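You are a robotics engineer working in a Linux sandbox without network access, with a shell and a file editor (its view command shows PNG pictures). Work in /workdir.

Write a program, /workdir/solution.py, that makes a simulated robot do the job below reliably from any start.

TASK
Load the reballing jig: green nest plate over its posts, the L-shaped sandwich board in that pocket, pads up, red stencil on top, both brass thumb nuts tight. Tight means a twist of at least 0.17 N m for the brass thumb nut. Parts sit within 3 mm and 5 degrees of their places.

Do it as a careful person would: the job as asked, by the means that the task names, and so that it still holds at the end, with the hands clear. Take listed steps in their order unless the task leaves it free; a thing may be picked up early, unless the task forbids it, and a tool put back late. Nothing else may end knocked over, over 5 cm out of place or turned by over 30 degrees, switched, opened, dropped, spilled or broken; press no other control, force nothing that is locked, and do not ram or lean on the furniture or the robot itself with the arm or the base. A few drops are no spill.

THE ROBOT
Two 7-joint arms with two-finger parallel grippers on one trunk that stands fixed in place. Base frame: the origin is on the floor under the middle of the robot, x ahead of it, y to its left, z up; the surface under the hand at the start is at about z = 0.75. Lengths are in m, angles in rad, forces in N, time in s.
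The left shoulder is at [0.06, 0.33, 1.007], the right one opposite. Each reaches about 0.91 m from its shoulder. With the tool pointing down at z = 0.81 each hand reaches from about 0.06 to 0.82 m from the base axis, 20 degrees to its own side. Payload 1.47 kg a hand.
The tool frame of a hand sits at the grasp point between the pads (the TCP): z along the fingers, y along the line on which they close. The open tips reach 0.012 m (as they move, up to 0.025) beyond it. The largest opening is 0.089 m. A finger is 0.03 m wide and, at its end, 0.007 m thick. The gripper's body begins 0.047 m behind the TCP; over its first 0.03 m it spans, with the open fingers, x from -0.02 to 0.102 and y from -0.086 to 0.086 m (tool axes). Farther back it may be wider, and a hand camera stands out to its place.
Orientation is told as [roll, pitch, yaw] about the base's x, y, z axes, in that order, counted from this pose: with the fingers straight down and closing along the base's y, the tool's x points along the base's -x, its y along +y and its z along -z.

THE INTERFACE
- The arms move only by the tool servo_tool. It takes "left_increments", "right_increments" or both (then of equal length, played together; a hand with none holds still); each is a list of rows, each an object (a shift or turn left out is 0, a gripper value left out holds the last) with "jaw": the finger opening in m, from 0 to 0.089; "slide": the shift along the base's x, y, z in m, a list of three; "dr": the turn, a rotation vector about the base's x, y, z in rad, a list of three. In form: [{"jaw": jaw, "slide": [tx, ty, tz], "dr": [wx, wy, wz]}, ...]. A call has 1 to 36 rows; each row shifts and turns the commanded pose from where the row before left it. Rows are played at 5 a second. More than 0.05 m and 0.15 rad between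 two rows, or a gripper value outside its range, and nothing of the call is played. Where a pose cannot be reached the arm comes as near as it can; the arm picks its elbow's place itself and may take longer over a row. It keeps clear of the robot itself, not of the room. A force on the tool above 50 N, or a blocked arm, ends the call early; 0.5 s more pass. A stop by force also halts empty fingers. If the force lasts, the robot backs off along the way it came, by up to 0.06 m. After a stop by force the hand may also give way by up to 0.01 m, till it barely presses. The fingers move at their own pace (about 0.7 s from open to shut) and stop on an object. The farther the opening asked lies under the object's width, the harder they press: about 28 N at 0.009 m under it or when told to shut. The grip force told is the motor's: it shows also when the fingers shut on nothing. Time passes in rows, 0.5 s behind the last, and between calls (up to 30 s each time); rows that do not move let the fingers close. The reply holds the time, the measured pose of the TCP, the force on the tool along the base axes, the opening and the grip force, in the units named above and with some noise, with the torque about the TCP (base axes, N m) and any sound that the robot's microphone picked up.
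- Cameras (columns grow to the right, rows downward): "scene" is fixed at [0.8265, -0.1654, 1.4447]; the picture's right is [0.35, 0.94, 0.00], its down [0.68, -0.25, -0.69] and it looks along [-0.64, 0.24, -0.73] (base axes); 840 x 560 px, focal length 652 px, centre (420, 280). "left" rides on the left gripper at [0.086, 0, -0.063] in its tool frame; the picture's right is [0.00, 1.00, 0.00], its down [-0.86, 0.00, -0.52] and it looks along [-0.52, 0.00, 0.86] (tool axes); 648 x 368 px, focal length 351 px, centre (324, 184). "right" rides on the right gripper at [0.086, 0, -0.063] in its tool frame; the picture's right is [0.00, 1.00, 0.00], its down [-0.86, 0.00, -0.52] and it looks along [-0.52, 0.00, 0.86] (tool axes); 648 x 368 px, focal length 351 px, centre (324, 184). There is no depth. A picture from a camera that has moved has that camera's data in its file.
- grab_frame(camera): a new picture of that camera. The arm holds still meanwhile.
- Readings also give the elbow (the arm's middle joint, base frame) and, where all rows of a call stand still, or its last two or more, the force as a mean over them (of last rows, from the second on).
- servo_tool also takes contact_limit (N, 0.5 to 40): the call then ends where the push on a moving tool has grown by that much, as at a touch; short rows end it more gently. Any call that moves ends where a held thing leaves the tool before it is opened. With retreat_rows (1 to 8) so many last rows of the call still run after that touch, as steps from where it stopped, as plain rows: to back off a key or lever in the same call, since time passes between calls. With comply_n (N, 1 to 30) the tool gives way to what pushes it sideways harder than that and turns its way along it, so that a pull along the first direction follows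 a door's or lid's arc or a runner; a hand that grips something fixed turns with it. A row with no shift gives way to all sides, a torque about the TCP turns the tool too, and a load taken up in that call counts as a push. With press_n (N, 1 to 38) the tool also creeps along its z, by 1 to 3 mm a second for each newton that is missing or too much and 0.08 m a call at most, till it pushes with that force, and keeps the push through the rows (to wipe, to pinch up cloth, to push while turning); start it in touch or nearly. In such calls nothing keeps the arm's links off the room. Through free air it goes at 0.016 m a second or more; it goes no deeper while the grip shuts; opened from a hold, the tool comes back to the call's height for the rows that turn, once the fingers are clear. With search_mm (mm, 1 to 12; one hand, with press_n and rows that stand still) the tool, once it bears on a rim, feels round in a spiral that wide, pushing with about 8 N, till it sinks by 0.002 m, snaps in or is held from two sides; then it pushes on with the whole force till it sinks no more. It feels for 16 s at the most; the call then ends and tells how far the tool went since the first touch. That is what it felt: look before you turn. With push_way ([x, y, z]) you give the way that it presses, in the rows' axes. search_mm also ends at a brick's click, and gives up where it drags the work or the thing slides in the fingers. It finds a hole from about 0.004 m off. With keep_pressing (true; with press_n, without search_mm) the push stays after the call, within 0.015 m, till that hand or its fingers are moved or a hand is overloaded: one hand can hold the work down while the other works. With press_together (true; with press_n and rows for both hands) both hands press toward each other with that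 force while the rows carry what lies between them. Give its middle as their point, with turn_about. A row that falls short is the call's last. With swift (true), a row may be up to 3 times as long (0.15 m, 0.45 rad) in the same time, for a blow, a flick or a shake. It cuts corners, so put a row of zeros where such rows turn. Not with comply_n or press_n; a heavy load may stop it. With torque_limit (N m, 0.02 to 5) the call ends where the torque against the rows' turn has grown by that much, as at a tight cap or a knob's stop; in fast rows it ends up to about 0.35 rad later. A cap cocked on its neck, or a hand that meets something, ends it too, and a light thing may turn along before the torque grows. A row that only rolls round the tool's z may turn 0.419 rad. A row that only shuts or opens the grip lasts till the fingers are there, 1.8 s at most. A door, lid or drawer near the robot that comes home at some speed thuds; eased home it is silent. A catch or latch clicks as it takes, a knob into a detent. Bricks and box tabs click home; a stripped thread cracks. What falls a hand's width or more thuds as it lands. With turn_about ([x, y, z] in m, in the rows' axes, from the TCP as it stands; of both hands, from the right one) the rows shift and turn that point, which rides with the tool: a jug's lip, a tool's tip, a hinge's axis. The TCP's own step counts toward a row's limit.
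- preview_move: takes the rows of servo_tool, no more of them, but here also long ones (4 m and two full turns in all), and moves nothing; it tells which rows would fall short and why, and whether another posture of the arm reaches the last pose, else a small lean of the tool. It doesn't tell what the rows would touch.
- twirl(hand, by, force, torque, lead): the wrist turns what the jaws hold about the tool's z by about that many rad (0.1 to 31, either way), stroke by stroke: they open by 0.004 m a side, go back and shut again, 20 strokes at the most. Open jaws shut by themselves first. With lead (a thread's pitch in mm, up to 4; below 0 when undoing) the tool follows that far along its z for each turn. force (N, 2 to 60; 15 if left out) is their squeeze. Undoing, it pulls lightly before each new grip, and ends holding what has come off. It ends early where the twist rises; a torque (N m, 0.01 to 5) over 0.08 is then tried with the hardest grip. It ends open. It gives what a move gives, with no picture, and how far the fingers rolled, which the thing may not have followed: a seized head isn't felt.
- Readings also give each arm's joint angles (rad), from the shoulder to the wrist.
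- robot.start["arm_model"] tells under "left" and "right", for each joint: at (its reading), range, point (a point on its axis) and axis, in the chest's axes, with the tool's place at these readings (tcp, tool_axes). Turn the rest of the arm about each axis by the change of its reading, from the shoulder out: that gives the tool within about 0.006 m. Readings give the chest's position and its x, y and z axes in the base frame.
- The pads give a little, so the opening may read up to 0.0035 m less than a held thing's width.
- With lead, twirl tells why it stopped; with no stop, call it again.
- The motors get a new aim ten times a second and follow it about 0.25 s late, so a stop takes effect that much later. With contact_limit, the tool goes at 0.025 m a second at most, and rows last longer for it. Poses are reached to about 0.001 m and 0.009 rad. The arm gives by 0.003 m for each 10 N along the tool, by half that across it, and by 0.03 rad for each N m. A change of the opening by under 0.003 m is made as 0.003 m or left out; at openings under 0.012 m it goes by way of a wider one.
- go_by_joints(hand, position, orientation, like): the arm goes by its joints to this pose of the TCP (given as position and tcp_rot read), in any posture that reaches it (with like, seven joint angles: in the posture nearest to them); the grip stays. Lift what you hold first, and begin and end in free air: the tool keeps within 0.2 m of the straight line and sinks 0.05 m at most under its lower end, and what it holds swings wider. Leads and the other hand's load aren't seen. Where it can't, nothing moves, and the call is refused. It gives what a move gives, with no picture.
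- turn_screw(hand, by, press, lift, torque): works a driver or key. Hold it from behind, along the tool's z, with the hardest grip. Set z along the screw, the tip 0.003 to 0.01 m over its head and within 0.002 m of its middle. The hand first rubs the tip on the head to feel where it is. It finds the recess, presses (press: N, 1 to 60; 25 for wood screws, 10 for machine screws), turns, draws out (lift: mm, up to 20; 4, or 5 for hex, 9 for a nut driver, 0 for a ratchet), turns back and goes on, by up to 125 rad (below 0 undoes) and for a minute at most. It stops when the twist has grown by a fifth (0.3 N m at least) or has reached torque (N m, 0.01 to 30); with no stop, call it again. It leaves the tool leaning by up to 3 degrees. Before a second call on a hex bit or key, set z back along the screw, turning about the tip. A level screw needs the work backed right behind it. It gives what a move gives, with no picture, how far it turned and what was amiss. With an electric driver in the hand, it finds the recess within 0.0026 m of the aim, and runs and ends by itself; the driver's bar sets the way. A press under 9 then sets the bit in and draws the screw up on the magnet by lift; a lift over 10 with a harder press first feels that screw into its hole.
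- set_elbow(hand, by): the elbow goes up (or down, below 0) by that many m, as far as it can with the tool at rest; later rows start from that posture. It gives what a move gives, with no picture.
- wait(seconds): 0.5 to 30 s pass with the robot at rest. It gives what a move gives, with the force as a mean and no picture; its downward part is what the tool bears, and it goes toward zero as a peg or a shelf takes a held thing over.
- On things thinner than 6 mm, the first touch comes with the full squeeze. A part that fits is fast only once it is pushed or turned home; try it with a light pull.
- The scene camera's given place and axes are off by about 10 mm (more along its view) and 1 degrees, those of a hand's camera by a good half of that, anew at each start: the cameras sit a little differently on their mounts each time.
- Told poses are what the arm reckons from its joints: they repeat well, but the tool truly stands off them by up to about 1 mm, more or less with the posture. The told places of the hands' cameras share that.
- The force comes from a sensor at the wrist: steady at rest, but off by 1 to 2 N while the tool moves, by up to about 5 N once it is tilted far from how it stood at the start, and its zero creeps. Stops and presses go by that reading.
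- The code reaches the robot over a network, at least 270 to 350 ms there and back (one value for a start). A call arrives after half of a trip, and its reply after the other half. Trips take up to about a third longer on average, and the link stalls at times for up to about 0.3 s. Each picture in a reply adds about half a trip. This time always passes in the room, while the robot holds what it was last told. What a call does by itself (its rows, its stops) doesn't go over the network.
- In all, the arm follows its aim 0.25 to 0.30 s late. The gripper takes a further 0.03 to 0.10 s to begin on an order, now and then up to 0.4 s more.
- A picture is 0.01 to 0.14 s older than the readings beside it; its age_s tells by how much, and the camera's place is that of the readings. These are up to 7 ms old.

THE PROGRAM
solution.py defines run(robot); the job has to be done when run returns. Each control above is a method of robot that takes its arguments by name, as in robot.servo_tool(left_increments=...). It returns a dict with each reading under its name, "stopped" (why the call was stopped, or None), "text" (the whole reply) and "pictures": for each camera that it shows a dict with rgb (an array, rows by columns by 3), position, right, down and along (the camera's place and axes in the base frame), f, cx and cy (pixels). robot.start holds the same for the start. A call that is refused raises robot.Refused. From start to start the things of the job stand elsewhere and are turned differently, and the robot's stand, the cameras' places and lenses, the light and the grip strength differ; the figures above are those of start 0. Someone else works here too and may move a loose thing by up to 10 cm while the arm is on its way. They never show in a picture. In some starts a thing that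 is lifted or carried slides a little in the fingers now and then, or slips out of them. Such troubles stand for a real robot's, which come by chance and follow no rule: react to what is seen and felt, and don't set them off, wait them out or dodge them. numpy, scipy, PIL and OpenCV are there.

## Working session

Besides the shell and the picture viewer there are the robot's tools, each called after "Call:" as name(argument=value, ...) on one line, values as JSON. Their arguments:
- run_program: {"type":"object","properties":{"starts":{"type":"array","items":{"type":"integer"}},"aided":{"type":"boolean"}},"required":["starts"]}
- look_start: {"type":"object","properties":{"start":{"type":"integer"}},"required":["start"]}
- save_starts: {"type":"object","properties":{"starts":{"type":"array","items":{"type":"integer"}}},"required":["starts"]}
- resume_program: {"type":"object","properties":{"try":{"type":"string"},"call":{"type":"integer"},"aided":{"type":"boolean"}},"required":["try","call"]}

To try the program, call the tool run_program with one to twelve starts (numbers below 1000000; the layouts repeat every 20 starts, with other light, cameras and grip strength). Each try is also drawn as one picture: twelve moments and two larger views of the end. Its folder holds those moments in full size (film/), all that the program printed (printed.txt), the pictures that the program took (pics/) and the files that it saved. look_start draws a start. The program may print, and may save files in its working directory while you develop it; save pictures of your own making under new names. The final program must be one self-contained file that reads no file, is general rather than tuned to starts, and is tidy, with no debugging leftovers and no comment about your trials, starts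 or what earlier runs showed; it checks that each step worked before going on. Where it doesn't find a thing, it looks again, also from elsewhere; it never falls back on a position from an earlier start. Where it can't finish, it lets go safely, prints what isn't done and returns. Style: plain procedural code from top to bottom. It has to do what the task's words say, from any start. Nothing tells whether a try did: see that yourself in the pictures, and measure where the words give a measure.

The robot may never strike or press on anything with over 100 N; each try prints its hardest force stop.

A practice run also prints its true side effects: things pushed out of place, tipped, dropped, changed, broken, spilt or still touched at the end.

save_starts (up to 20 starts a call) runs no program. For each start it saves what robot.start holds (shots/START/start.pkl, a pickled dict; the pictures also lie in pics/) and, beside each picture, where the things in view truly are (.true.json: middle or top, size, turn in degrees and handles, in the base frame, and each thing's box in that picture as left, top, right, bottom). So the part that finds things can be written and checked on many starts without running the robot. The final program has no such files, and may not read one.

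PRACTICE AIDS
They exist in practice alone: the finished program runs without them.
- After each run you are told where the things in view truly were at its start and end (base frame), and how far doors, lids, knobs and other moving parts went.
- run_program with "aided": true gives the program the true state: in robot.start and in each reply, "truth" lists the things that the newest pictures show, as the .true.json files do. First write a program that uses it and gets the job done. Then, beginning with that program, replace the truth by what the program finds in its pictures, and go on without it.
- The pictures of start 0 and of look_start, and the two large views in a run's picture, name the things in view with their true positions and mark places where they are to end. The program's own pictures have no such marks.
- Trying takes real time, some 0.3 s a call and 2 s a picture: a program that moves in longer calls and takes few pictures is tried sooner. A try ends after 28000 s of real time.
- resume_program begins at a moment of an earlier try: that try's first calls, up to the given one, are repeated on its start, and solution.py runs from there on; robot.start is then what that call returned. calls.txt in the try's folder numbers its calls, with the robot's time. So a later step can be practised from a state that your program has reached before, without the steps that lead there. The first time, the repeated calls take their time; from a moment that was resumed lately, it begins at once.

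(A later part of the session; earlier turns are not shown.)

```bash
cd /workdir; ls; cat src/a_geom.py; cat src/b_vision.py
```

```text
base.py
cal2.pkl
e1.py
e2.py
e3.py
fit0.py
pics
runs
shots
solution.py
src
start0
t1.py
t2.py
t3.py
v
"""Load the reballing jig: nest plate, sandwich board, stencil, then two thumb nuts.

Things are found by colour and measured by fitting their known outlines to the
edges in the pictures. Poses are 4 x 4 matrices in the base frame. A thing's own
frame lies in the middle of its underside, with x toward its large hole, thick
post or wide end.
"""
import math

import cv2
import numpy as np
from scipy.ndimage import map_coordinates
from scipy.spatial.transform import Rotation

HANDS = ("left", "right")
TABLE = 0.75
TOOL_DOWN = np.diag([-1.0, 1.0, -1.0, 1.0])
CAMERA_ON_TOOL = np.array([[0.0, -0.856, -0.517, 0.086],
                           [1.0, 0.0, 0.0, 0.0],
                           [0.0, -0.517, 0.856, -0.063],
                           [0.0, 0.0, 0.0, 1.0]])

# Length, width and height of each kind of thing, and other measures of the kit.
SIZE = {"jig": (0.106, 0.074, 0.018), "nest": (0.100, 0.056, 0.0106),
        "board": (0.046, 0.030, 0.0046), "stencil": (0.100, 0.056, 0.0078),
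        "nut": (0.024, 0.024, 0.014)}
POST_X = 0.039
POST_TOP = 0.047
POCKET_FLOOR = 0.006

state = {}


# ---------------------------------------------------------------- geometry

def frame(position=(0, 0, 0), turn=(0, 0, 0)):
    """The pose with this position and rotation vector."""
    pose = np.eye(4)
    pose[:3, :3] = Rotation.from_rotvec(turn).as_matrix()
    pose[:3, 3] = position
    return pose


def level(x, y, z, yaw):
    return frame((x, y, z), (0, 0, yaw))


def shifted(pose, shift):
    return frame(shift) @ pose


def apply(pose, points):
    return np.asarray(points) @ pose[:3, :3].T + pose[:3, 3]


def between(a, b):
    """Pose b as seen from pose a."""
    return np.linalg.inv(a) @ b


def turn_of(pose):
    return Rotation.from_matrix(pose[:3, :3]).as_rotvec()


def yaw_of(pose):
    return math.atan2(-pose[0, 1], pose[1, 1])


def tilt_of(pose):
    return math.acos(min(1.0, abs(pose[2, 2])))


def wrap(angle):
    return (angle + math.pi) % (2 * math.pi) - math.pi


def gap(a, b):
    """The level distance between two poses."""
    return float(np.linalg.norm(a[:2, 3] - b[:2, 3]))


def kind_of(name):
    return name.split()[0]


# ---------------------------------------------------------------- outlines

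def straight_edge(a, b, count, top, foot, margin=2.5):
    """Samples (x, y, outward normal, top z, foot z) in mm; the solid lies to the left of a -> b."""
    a, b = np.array(a, float), np.array(b, float)
    length = np.linalg.norm(b - a)
    way = (b - a) / length
    points = a + np.linspace(margin, length - margin, count)[:, None] * way
    return np.c_[points, np.tile([way[1], -way[0], top, foot], (count, 1))]


def round_edge(x, radius, count, top, foot, side):
    angle = np.arange(count) * 2 * math.pi / count
    normal = np.c_[np.cos(angle), np.sin(angle)]
    return np.c_[radius * normal + [x, 0], side * normal, np.tile([top, foot], (count, 1))]


def polygon_edges(corners, spacing, top, foot, margin):
    ends = zip(corners, corners[1:] + corners[:1])
    return [straight_edge(a, b, round(math.dist(a, b) / spacing), top, foot, margin) for a, b in ends]


def plate_edges(top, middle_top, middle_width):
    edges = [round_edge(39, 5.3, 24, top, top, -1), round_edge(-39, 3.3, 16, top, top, -1)]
    for s in (1, -1):
        edges += [straight_edge((s * 50, -s * 28), (s * 50, s * 28), 24, top, 0),
                  straight_edge((s * 50, s * 28), (s * 29, s * 28), 8, top, 0),
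                  straight_edge((-s * 29, s * 28), (-s * 50, s * 28), 8, top, 0),
                  straight_edge((s * 29, s * middle_width / 2), (-s * 29, s * middle_width / 2), 20, middle_top, 0, 5)]
    return edges


def make_outlines():
    edges = {
        "jig": polygon_edges([(-53, -37), (53, -37), (53, 37), (-53, 37)], 2.6, 17.5, 17.0, 4),
        "nest": plate_edges(10.6, 6.0, 55.0),
        "stencil": plate_edges(7.6, 7.6, 55.6) + polygon_edges([(-29, -21), (-29, 21), (29, 21), (29, -21)], 3.6, 7.6, 0.4, 6),
        "board": polygon_edges([(-23, -3), (-1, -3), (-1, -15), (23, -15), (23, 15), (-23, 15)], 1.5, 4.6, 4.6, 1.5),
        "nut": [round_edge(0, 3.4, 24, 13.6, 13.6, -1), round_edge(0, 12, 60, 13.8, 4.5, 1)],
    }
    return {kind: np.vstack(parts) * [1e-3, 1e-3, 1, 1, 1e-3, 1e-3] for kind, parts in edges.items()}


OUTLINE = make_outlines()
WOOD = np.array([190, 160, 106], np.float32)
# Mixes of red, green and blue that are high on a thing and low on what lies round it.
MIX = {"jig": (-0.5, 0, 0.5), "nest": (-0.643, 1, -0.357), "stencil": (0.643, -1, 0.357),
       "board": (0, -0.66, 1), "nut": (0, 0.66, -1), "bright": (0.13, 0.13, 0.13)}
# How far a fit may shift and turn a thing about its own axes.
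LYING = np.array([0.05, 0.05, 1e-6, 1e-6, 1e-6, 0.5])
LOOSE = np.array([0.05, 0.05, 0.02, 0.2, 0.2, 0.5])


# ---------------------------------------------------------------- pictures

def make_view(camera, picture):
    """A picture with its colours scaled so that the bench always looks the same."""
    rgb = picture["rgb"].astype(np.float32)
    few = rgb[::3, ::3].reshape(-1, 3) + 1
    r, g, b = few.T
    wood = (r > 60) & (g > 0.62 * r) & (g < 0.99 * r) & (b > 0.35 * g) & (b < 0.82 * g)
    if wood.mean() > 0.05:
        rgb = rgb * (WOOD / np.median(few[wood], axis=0))
    axes = np.array([picture["right"], picture["down"], picture["along"]]).T
    told = frame(picture["position"], Rotation.from_matrix(axes).as_rotvec())
    return {"camera": camera, "rgb": rgb, "told": told, "f": picture["f"], "mixes": {}, "covers": [],
            "centre": np.array([picture["cx"], picture["cy"]]) - 0.5}


def camera_pose(view):
    return view["told"] @ state["camera error"][view["camera"]]


def mix(view, name):
    if name not in view["mixes"]:
        view["mixes"][name] = cv2.GaussianBlur(view["rgb"] @ np.float32(MIX[name]), (0, 0), 0.8)
    return view["mixes"][name]


def project(view, points):
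    """Pixels of points that are given in the camera's frame."""
    return points[:, :2] / np.maximum(points[:, 2:], 1e-3) * view["f"] + view["centre"]


def on_plane(view, pixels, height):
    """Where the rays through these pixels meet a level plane."""
    camera = camera_pose(view)
    rays = np.c_[(pixels - view["centre"]) / view["f"], np.ones(len(pixels))] @ camera[:3, :3].T
    return camera[:2, 3] + rays[:, :2] * ((height - camera[2, 3]) / np.minimum(rays[:, 2:], -1e-3))


def box_of(name, pose):
    length, width, height = SIZE[kind_of(name)]
    return pose, np.array([-length / 2, -width / 2, 0]), np.array([length / 2, width / 2, height])


def covered(eye, points, boxes):
    """Which points have one of the boxes (pose, low corner, high corner) before them."""
    hidden = np.zeros(len(points), bool)
    for pose, low, high in boxes:
        inverse = np.linalg.inv(pose)
        start = apply(inverse, eye)
        way = apply(inverse, points) - start + 1e-12
        a, b = (low - start) / way, (high - start) / way
        enter, leave = np.minimum(a, b).max(axis=1), np.maximum(a, b).min(axis=1)
        hidden |= (enter < leave) & (enter > 0) & (enter < 0.99)
    return hidden


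def find_edges(view, kind, pose, reach, covers=()):
    """Search across the projected outline, up to reach pixels, for the thing's edge."""
    outline = OUTLINE[kind]
    camera = camera_pose(view)
    to_camera = between(camera, pose)
    eye = between(pose, camera)[:3, 3]
    outward = np.c_[outline[:, 2:4], np.zeros(len(outline))]
    wall_seen = ((eye[:2] - outline[:, :2]) * outline[:, 2:4]).sum(axis=1) > 0
    points = np.c_[outline[:, :2], np.where(wall_seen, outline[:, 5], outline[:, 4])]
    pixels = project(view, apply(to_camera, points))
    along = project(view, apply(to_camera, points + 1e-4 * np.cross([0, 0, 1], outward))) - pixels
    along /= np.linalg.norm(along, axis=1)[:, None] + 1e-12
    normal = np.c_[-along[:, 1], along[:, 0]]
    rows, columns = view["rgb"].shape[:2]
    seen = (pixels > 4).all(axis=1) & (pixels < [columns - 5, rows - 5]).all(axis=1)
    boxes = view["covers"] + list(covers)
    seen &= ~covered(camera[:3, 3], apply(pose, points), boxes)

    steps = np.arange(-reach - 1, reach + 1.01, 0.5)
    grid = (pixels[:, None, None] + normal[:, None, None] * steps[None, None, :, None]
            + along[:, None, None] * np.array([-1.5, 0, 1.5])[None, :, None, None])
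    where = [grid[..., 1], grid[..., 0]]
    profile = map_coordinates(mix(view, kind), where, order=1, mode="nearest").mean(axis=1)
    bore = np.hypot(abs(outline[:, 0]) - (0 if kind == "nut" else POST_X), outline[:, 1]) < 0.006
    if kind == "nut":
        profile[bore] = map_coordinates(mix(view, "bright"), where, order=1, mode="nearest").mean(axis=1)[bore]
    drop, steps = profile[:, :-2] - profile[:, 2:], steps[1:-1]
    before, peak, after = drop[:, :-2], drop[:, 1:-1], drop[:, 2:]
    merit = np.where((peak >= before) & (peak >= after), peak, 0) * np.exp(-0.5 * (steps[1:-1] / reach) ** 2)
    best = np.arange(len(outline)), merit.argmax(axis=1)
    bend = np.minimum(before[best] - 2 * peak[best] + after[best], -1e-6)
    offset = steps[1:-1][best[1]] + 0.25 * (before[best] - after[best]) / bend
    found = seen & (merit[best] > 0) & (peak[best] > 2.0)
    offset = np.where(found, offset, 0)
    return {"points": points, "normal": normal, "pixels": pixels + normal * offset[:, None],
            "offset": offset, "seen": seen, "found": found, "bore": bore}


def edge_errors(view, pose, edges):
    """Pixel errors of the found edges, and their change with the thing's and the camera's pose."""
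    found = edges["found"]
    points, normal = edges["points"][found], edges["normal"][found]
    to_camera = between(camera_pose(view), pose)
    ahead = apply(to_camera, points)
    error = ((project(view, ahead) - edges["pixels"][found]) * normal).sum(axis=1)
    slope = np.c_[normal, -(normal * ahead[:, :2]).sum(axis=1) / ahead[:, 2]] * view["f"] / ahead[:, 2:]
    own = slope @ to_camera[:3, :3]
    return error, np.c_[own, np.cross(points, own)], -np.c_[slope, np.cross(ahead, slope)]


def fit(view, kind, guess, freedom=LYING, reaches=(10, 5, 3, 2.5), covers=()):
    """Fit a thing's outline to a view. Gives the pose and the share of its outline that agrees."""
    freedom = freedom * [1, 1, 1, 1, 1, 1e-6 if kind == "nut" else 1]
    change, pose = np.zeros(6), guess
    for reach in reaches:
        edges = find_edges(view, kind, pose, reach, covers)
        for _ in range(4):
            error, slope, _ = edge_errors(view, pose, edges)
            weighted = slope.T / (1 + (error / max(0.5, reach / 5)) ** 2)
            change -= np.linalg.solve(weighted @ slope + np.diag(freedom ** -2.0),
                                      weighted @ error + change / freedom ** 2)
            pose = guess @ frame(change[:3], change[3:])
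    edges = find_edges(view, kind, pose, 3, covers)
    agree = edges["found"] & (abs(edges["offset"]) < 1.3)
    return pose, agree.sum() / max(edges["seen"].sum(), 30)


def colour_mask(view, kind):
    rgb = cv2.GaussianBlur(view["rgb"], (0, 0), 0.8)
    r, g, b = np.moveaxis(rgb / (rgb.mean(axis=2, keepdims=True) + 10), 2, 0)
    green = g - 0.643 * r - 0.357 * b
    mask = {"nest": green > 0.18,
            "stencil": green < -0.35,
            "board": (b - np.maximum(r, g) > 0.16) & (green < 0.18),
            "nut": (0.66 * g - b > 0.14) & (green > -0.35) & (green < 0.18) & (r > g - 0.1),
            "jig": (b - r > -0.15) & (b - r < 0.35) & (abs(green) < 0.1) & (rgb.mean(axis=2) > 45)}[kind]
    return mask.astype(np.uint8)


def detect(view, kind, height=TABLE):
    """Every thing of this kind that a view shows lying at this height, as (share, pose), best first."""
    length, width, top = SIZE[kind]
    camera = camera_pose(view)
    scale = view["f"] / (camera[2, 3] - height) * 0.8
    brush = np.ones((max(3, int(0.004 * scale) | 1),) * 2, np.uint8)
    mask = cv2.morphologyEx(colour_mask(view, kind), cv2.MORPH_OPEN if kind == "jig" else cv2.MORPH_CLOSE, brush)
    found = []
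    for contour in cv2.findContours(mask, cv2.RETR_EXTERNAL, cv2.CHAIN_APPROX_NONE)[0]:
        if len(contour) < 20:
            continue
        ground = on_plane(view, contour[:, 0].astype(float), height + top * (1.0 if kind == "jig" else 0.6))
        centre, sides, angle = cv2.minAreaRect(ground.astype(np.float32))
        if not (0.7 * length < max(sides) < 1.15 * length + 0.015 and 0.6 * width < min(sides) < 1.15 * width + 0.015):
            continue
        yaw = math.radians(angle) + (math.pi / 2 if sides[1] > sides[0] else 0)
        turns = {"nut": [0], "jig": [0], "board": np.arange(12) * math.pi / 6}.get(kind, [0, math.pi])
        span = 0.008 * view["f"] / math.dist(camera[:3, 3], (*centre, height))
        reaches = (max(5, round(span)), max(4, round(span / 2)), 3, 2.5)
        fits = [fit(view, kind, level(*centre, height, yaw + turn), reaches=reaches) for turn in turns]
        pose, share = max(fits, key=lambda item: item[1])
        found.append((share, pose))
    return sorted(found, key=lambda item: -item[0])
```

```bash
cd /workdir; cat base.py; cat t3.py; cat fit0.py
```

```text
import numpy as np, cv2, pickle, math
from scipy.spatial.transform import Rotation as Rot
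R0=np.diag([-1.,1,-1])
S={}
def note(r):
    S['last']=r
    return r
def pose(h):
    r=S['last']
    return np.array(r[h+'_position']), Rot.from_euler('xyz',r[h+'_tcp_rot']).as_matrix()@R0
def ori(yaw,pitch=0.,roll=0.):
    return Rot.from_euler('xyz',[roll,pitch,yaw]).as_matrix()@R0
def move(robot,h,p,R=None,jaw=None,step=0.04,hold=1,**kw):
    p0,Rc=pose(h)
    d=np.array(p)-p0
    w=np.zeros(3) if R is None else Rot.from_matrix(R@Rc.T).as_rotvec()
    n=max(1,int(np.ceil(max(np.linalg.norm(d)/step,np.linalg.norm(w)/0.14))))
    rows=[dict(slide=list(d/n),dr=list(w/n)) for _ in range(n)]+[{'slide':[0,0,0]} for _ in range(hold)]
    if jaw is not None: rows[0]['jaw']=jaw
    for i in range(0,len(rows),36):
        r=note(robot.servo_tool(**{h+'_increments':rows[i:i+36]},**kw))
        if r['stopped']: print('stopped',r['stopped']);break
    return r
def truth(r,name):
    return [t for t in r['truth'] if name in t['name']]
SH={'left':np.array([0.06,0.33]),'right':np.array([0.06,-0.33])}
def az(h,p):
    d=np.array(p[:2])-SH[h]; return math.atan2(d[1],d[0])
def yaw_of(R):
    y=R[:,1]; return math.atan2(-y[0],y[1])
def go(robot,h,p,yaw,pitch=0.,jaw=None,hold=1,**kw):
    p0,Rc=pose(h); p=np.array(p,float)
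    y0=yaw_of(Rc)
    q7=S['last'][h+'_joint angles'][6]
    w0=np.pi+(q7 if h=='left' else -q7)
    w1=(yaw-az(h,p))%(2*np.pi)
    est=(w1-w0)+az(h,p)-az(h,p0)
    dy=(yaw-y0+np.pi)%(2*np.pi)-np.pi
    dy+=2*np.pi*round((est-dy)/(2*np.pi))
    pit0=Rot.from_matrix(Rot.from_euler('z',-y0).as_matrix()@Rc@R0.T).as_rotvec()[1]
    n=max(1,int(np.ceil(max(np.linalg.norm(p-p0)/0.04,np.hypot(dy,pitch-pit0)/0.135))))
    rows=[];Rp=Rc
    for i in range(1,n+1):
        Rn=ori(y0+dy*i/n,pit0+(pitch-pit0)*i/n)
        rows.append(dict(slide=list((p-p0)/n),dr=list(Rot.from_matrix(Rn@Rp.T).as_rotvec())));Rp=Rn
    rows+=[{'slide':[0,0,0]} for _ in range(hold)]
    if jaw is not None: rows[0]['jaw']=jaw
    for i in range(0,len(rows),36):
        r=note(robot.servo_tool(**{h+'_increments':rows[i:i+36]},**kw))
        if r['stopped']: print('stopped',r['stopped']);break
    for l in r['text'].split('\n'):
        if 'reach' in l or 'short' in l: print(l)
    return r
import pickle,json,time
exec(open('src/a_geom.py').read());exec(open('src/b_vision.py').read())
state['camera error']={c:np.eye(4) for c in ['scene','left','right']}
NAMES=dict(jig='jig',nest='nest',board='sandwich',stencil='stencil',nut='nut')
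t0=time.time()
for s in range(20):
    st=pickle.load(open(f'shots/{s}/start.pkl','rb'))
    T={}
    for c in ['scene','left','right']:
        for t in json.load(open(f'shots/{s}/pics/000_{c}.true.json'))['things']: T[(t['name'],tuple(t.get('centre',[0])))]=t
    for c in ['scene','left','right']:
        v=make_view(c,st['pictures'][c]); out=''
        for k,n in NAMES.items():
            tr=[t for t in T.values() if n in t['name']]
            out+=' '+k+':'
            for sh,p in detect(v,k):
                t=min(tr,key=lambda t:np.linalg.norm(p[:2,3]-t['centre'][:2]));d=np.linalg.norm(p[:2,3]-t['centre'][:2])
                dy=np.degrees(wrap(yaw_of(p)-np.radians(t['yaw']+180)))
                out+=('%.2f(%d,%d)'%(sh,d*1000,dy*(k!='nut')) if d<0.035 else '[X%.2f %.2f,%.2f]'%(sh,*p[:2,3]))
        if c=='scene' or '[' in out or s<5: print(s,c,out)
print(time.time()-t0)
import numpy as np, cv2, pickle
from scipy.spatial.transform import Rotation as Rot
from scipy.ndimage import map_coordinates, gaussian_filter
from scipy.optimize import least_squares
np.set_printoptions(precision=3,suppress=True,linewidth=170)
R0=np.diag([-1.,1,-1])
WOOD=np.array([190,160,106.])
def balance(rgb):
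    im=rgb.astype(np.float32); r,g,b=(im[::3,::3].reshape(-1,3)+1).T
    m=(r>60)&(g/r>0.62)&(g/r<0.99)&(b/g<0.82)&(b/g>0.35)
    w=np.median(im[::3,::3].reshape(-1,3)[m],0)
    return im*(WOOD/w).astype(np.float32)
def T(R,p):
    M=np.eye(4);M[:3,:3]=R;M[:3,3]=p;return M
def D(x): return T(Rot.from_rotvec(x[3:6]).as_matrix(),x[:3])
def flat(x,y,z,a): return T(Rot.from_euler('z',a).as_matrix(),[x,y,z])
a=np.arcsin(0.5170)
MOUNT=T(np.array([[0,1,0],[-np.cos(a),0,-np.sin(a)],[-np.sin(a),0,np.cos(a)]]).T,[0.086,0,-0.063])
def view(h,r,g,src='cam'):
    p=g['pictures'][h]
    R=np.array([p['right'],p['down'],p['along']]).T; R=Rot.from_matrix(R).as_matrix()
    C=T(R,p['position'])
    if src=='tcp':
        C[:3,3]=np.array(r[h+'_position'])+(R@MOUNT[:3,:3].T)@MOUNT[:3,3]
    return dict(h=h,C=C,f=p['f'],c=np.array([p['cx'],p['cy']])-0.5,im=balance(p['rgb']),jaw=r[h+'_grip_width'])
def proj(v,M,P):
    Q=P@M[:3,:3].T+M[:3,3]
    return Q[:,:2]/Q[:,2:]*v['f']+v['c']
SIG=dict(jig=[-.5,0,.5],board=[0,-0.6625,1],nest=[-0.643,1,-0.357],stencil=[0.643,-1,0.357],nut=[0,0.6625,-1],lum=[-.33,-.33,-.33])
def seg(a,b,n,margin=1.5):
    a=np.array(a,float);b=np.array(b,float);L=np.linalg.norm(b-a);t=(b-a)/L
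    s=np.linspace(margin,L-margin,n)
    return a+s[:,None]*t,np.tile([t[1],-t[0]],(n,1))
def circ(x,y,r,n,sign=1):
    a=np.arange(n)*2*np.pi/n;N=np.c_[np.cos(a),np.sin(a)]
    return [x,y]+r*N,N*sign
def rect(x0,x1,y0,y1,nx,ny,m=2.5): return [seg((x0,y0),(x1,y0),nx,m),seg((x1,y0),(x1,y1),ny,m),seg((x1,y1),(x0,y1),nx,m),seg((x0,y1),(x0,y0),ny,m)]
def pack(items):
    P=np.vstack([i[0][0] for i in items]);N=np.vstack([i[0][1] for i in items])
    zf=np.concatenate([np.full(len(i[0][0]),i[1]) for i in items]);zn=np.concatenate([np.full(len(i[0][0]),i[2]) for i in items])
    return P,N,zf,zn
DIM=dict(jig=dict(L=106.,W=74.,H=18.,Hn=18.,rho=1.5),
 nest=dict(rho=.5,L=100.,W=56.,Wm=55.,H=11.,Hm=6.,Z0=0.,xa=39.,xb=39.,ra=5.3,rb=3.3,Hh=11.,e=28.),
 stencil=dict(rho=.5,L=100.,W=56.,Wm=55.,H=8.,Z0=0.,xa=39.,xb=39.,ra=5.3,rb=3.3,Hh=8.,wx0=29.,wx1=29.,wy0=21.,wy1=21.,Zs=.5),
 board=dict(rho=.2,L=46.,W=30.,H=5.,Hn=5.,nx=-1.,ny=3.),
 nut=dict(rho=.5,R=12.,H=14.,Z0=4.,r=3.,Hh=14.))
def model(kind,d):
    if kind=='jig': return pack([(s,d['H'],d['Hn']) for s in rect(-d['L']/2,d['L']/2,-d['W']/2,d['W']/2,40,28,4)])
    if kind in('nest','stencil'):
        L,W,Wm,H,Z=d['L']/2,d['W']/2,d['Wm']/2,d['H'],d['Z0'];Hm=d.get('Hm',H)
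        it=[]
        for s in (1,-1):
            it+=[(seg((s*L,-s*W),(s*L,s*W),24,2.5),H,Z),(seg((s*L,s*W),(s*28,s*W),8,2.5),H,Z),(seg((-s*28,s*W),(-s*L,s*W),8,2.5),H,Z),(seg((s*28,s*Wm),(-s*28,s*Wm),20,5),Hm,Z)]
        it+=[(circ(d['xa'],0,d['ra'],24,-1),d['Hh'],d['Hh']),(circ(-d['xb'],0,d['rb'],16,-1),d['Hh'],d['Hh'])]
        if kind=='stencil': it+=[((s[0],-s[1]),H,d['Zs']) for s in rect(-d['wx0'],d['wx1'],-d['wy0'],d['wy1'],16,12,6)]
        return pack(it)
    if kind=='board':
        L,W=d['L']/2,d['W']/2
        V=[(-L,-d['ny']),(d['nx'],-d['ny']),(d['nx'],-W),(L,-W),(L,W),(-L,W)]
        return pack([(seg(V[i],V[(i+1)%6],n,1.5),d['H'],d['Hn']) for i,n in enumerate([14,7,14,18,28,10])])
    if kind=='nut': return pack([(circ(0,0,d['R'],60),d['H'],d['Z0']),(circ(0,0,d['r'],24,-1),d['Hh'],d['Hh'])])
def points(kind,d,el):
    # el: angle of the eye from the vertical, in the plane across the edge; >0 when the wall is seen
    P,N,zf,zn=model(kind,d)
    near=el>0
    z=np.where(near,zn,zf); rho=np.full(len(z),d['rho'])
    if kind in('nest','stencil'): rho[:]=d['rho']*(zf==d['H']); rho[120:]=0
    if kind=='nut': rho[60:]=0
    a=abs(el); sg=np.where(near,-1,1)
    if kind in('jig','board'):
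        a=np.where(near,(np.pi/2-el)/2,a); sg=1
    return np.c_[P+N*(rho*(np.cos(a)-1))[:,None],z+sg*rho*(np.sin(a)-1)]/1000,N
def measure(v,M,kind,d,rng):
    P,N,zf,zn=model(kind,d)
    eye=np.linalg.inv(M)[:3,3]*1000
    near=np.arctan2(((eye[:2]-P)*N).sum(1),eye[2]-zf)
    X,N=points(kind,d,near)
    u=proj(v,M,X); t=proj(v,M,X+1e-4*np.c_[-N[:,1],N[:,0],0*zf])-u
    n=np.c_[t[:,1],-t[:,0]];n/=np.linalg.norm(n,axis=1)[:,None]
    o=proj(v,M,X+1e-4*np.c_[N,0*zf])-u
    n*=np.sign((n*o).sum(1))[:,None]
    s=gaussian_filter(v['im']@np.array(SIG[kind],np.float32),0.8)
    k=np.arange(-rng-1,rng+1.01,0.5)
    tt=np.c_[-n[:,1],n[:,0]]
    def prof(s):
        return np.mean([map_coordinates(s,[(u[:,1:]+n[:,1:]*k+tt[:,1:]*j),(u[:,:1]+n[:,:1]*k+tt[:,:1]*j)],order=1,mode='nearest') for j in (-1.5,0,1.5)],0)
    pr=prof(s)
    if kind=='nut':
        pr[60:]=prof(gaussian_filter(v['im'].mean(2),0.8))[60:]*.4
    g=pr[:,:-2]-pr[:,2:]
    kk=k[1:-1]
    i=np.argmax((g*np.exp(-.5*(kk/rng)**2))[:,1:-1],1)+1; r=np.arange(len(i))
    for _ in range(2): i=np.clip(i+np.argmax(np.c_[g[r,i-1],g[r,i],g[r,i+1]],1)-1,1,len(kk)-2)
    a,b,c=g[r,i-1],g[r,i],g[r,i+1]
    off=kk[i]+0.5*np.clip(0.5*(a-c)/np.minimum(a-2*b+c,-1e-6),-1,1)
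    H,W=s.shape
    ok=(b>2.0)&(b>=a)&(b>=c)&(u[:,0]>4)&(u[:,0]<W-4)&(u[:,1]>4)&(u[:,1]<H-4)
    ok&=~((u[:,1]>240)&(abs(abs(u[:,0]-324)-190)<75))
    return dict(near=near,ok=ok,n=n,m=u+n*off[:,None],str=b)
def draw(v,M,kind,d,ms,z=2):
    im=cv2.resize(np.clip(v['im'],0,255).astype(np.uint8)[:,:,::-1],None,fx=z,fy=z,interpolation=cv2.INTER_CUBIC)
    X,_=points(kind,d,ms['near']);u=proj(v,M,X)
    for a,m,ok in zip(u,ms['m'],ms['ok']):
        if ok: cv2.circle(im,tuple(np.int32(((m+.5)*z-.5)*16)),16,(255,255,0),-1,cv2.LINE_AA,4)
        cv2.circle(im,tuple(np.int32(((a+.5)*z-.5)*16)),12,(255,0,255),-1,cv2.LINE_AA,4)
    return im
def bundle(views,kinds,poses,free,sched=(25,15,8,4,3,3),dl=None,jit=False):
    hands=sorted({v['h'] for v in views});keys=list(poses)
    x=np.concatenate([np.concatenate([np.zeros(6) if dl is None else dl[h] for h in hands]),np.concatenate([poses[k] for k in keys]),[DIM[k][n] for k,n in free],np.zeros(6*len(views) if jit else 0)])
    def un(x):
        dl={h:x[6*i:6*i+6] for i,h in enumerate(hands)};o=6*len(hands)
        ps={k:x[o+4*i:o+4*i+4] for i,k in enumerate(keys)};o+=4*len(keys)
        dm={k:dict(v) for k,v in DIM.items()}
        for i,(k,n) in enumerate(free): dm[k][n]=x[o+i]
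        J=x[o+len(free):].reshape(-1,6) if jit else np.zeros((len(views),6))
        Ms=[np.linalg.inv(v['C']@D(dl[v['h']]+j))@flat(*(ps[k]*[1,1,1,k[0]!='nut'])) for v,k,j in zip(views,kinds,J)]
        return dl,ps,dm,Ms,J
    for rng in sched:
        dl,ps,dm,Ms,J=un(x)
        ms=[measure(v,M,k[0],dm[k[0]],rng) for v,M,k in zip(views,Ms,kinds)]
        def res(x,split=False):
            dl,ps,dm,Ms,J=un(x)
            out=[((proj(v,M,points(k[0],dm[k[0]],m['near'])[0])-m['m'])*m['n']).sum(1)[m['ok']] for v,M,k,m in zip(views,Ms,kinds,ms)]
            if split: return out
            return np.concatenate(out+[[(p[2]-ZT[k[1]])*ZW for k,p in ps.items()],(J*[3000,3000,3000,1500,1500,1500]).ravel()])
        for it in range(4):
            r=res(x); Jm=np.array([(res(x+e)-r)/1e-6 for e in np.eye(len(x))*1e-6]).T
            w=1/(1+(r/max(rng/8,0.4))**2); w[len(r)-len(keys)-6*len(views):]=1
            A=Jm.T@(Jm*w[:,None]); A+=np.diag(np.diag(A)*1e-7+1e-3)
            x=x-np.linalg.solve(A,Jm.T@(w*r))
    dl,ps,dm,Ms,J=un(x)
    print('rms',np.array([np.median(abs(r))*1.48 for r in res(x,True)]))
    for h in hands: print(h,dl[h][:3]*1000,np.degrees(dl[h][3:]))
    for k in keys: print(k,ps[k][:3]*1000,np.degrees(ps[k][3]))
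    for k,n in free: print(k,n,round(dm[k][n],2),end='; '); DIM[k][n]=dm[k][n]
    print()
    return dl,ps,Ms,ms,J
ZW=30000;ZT=dict(left=.7513,right=.7497)
```

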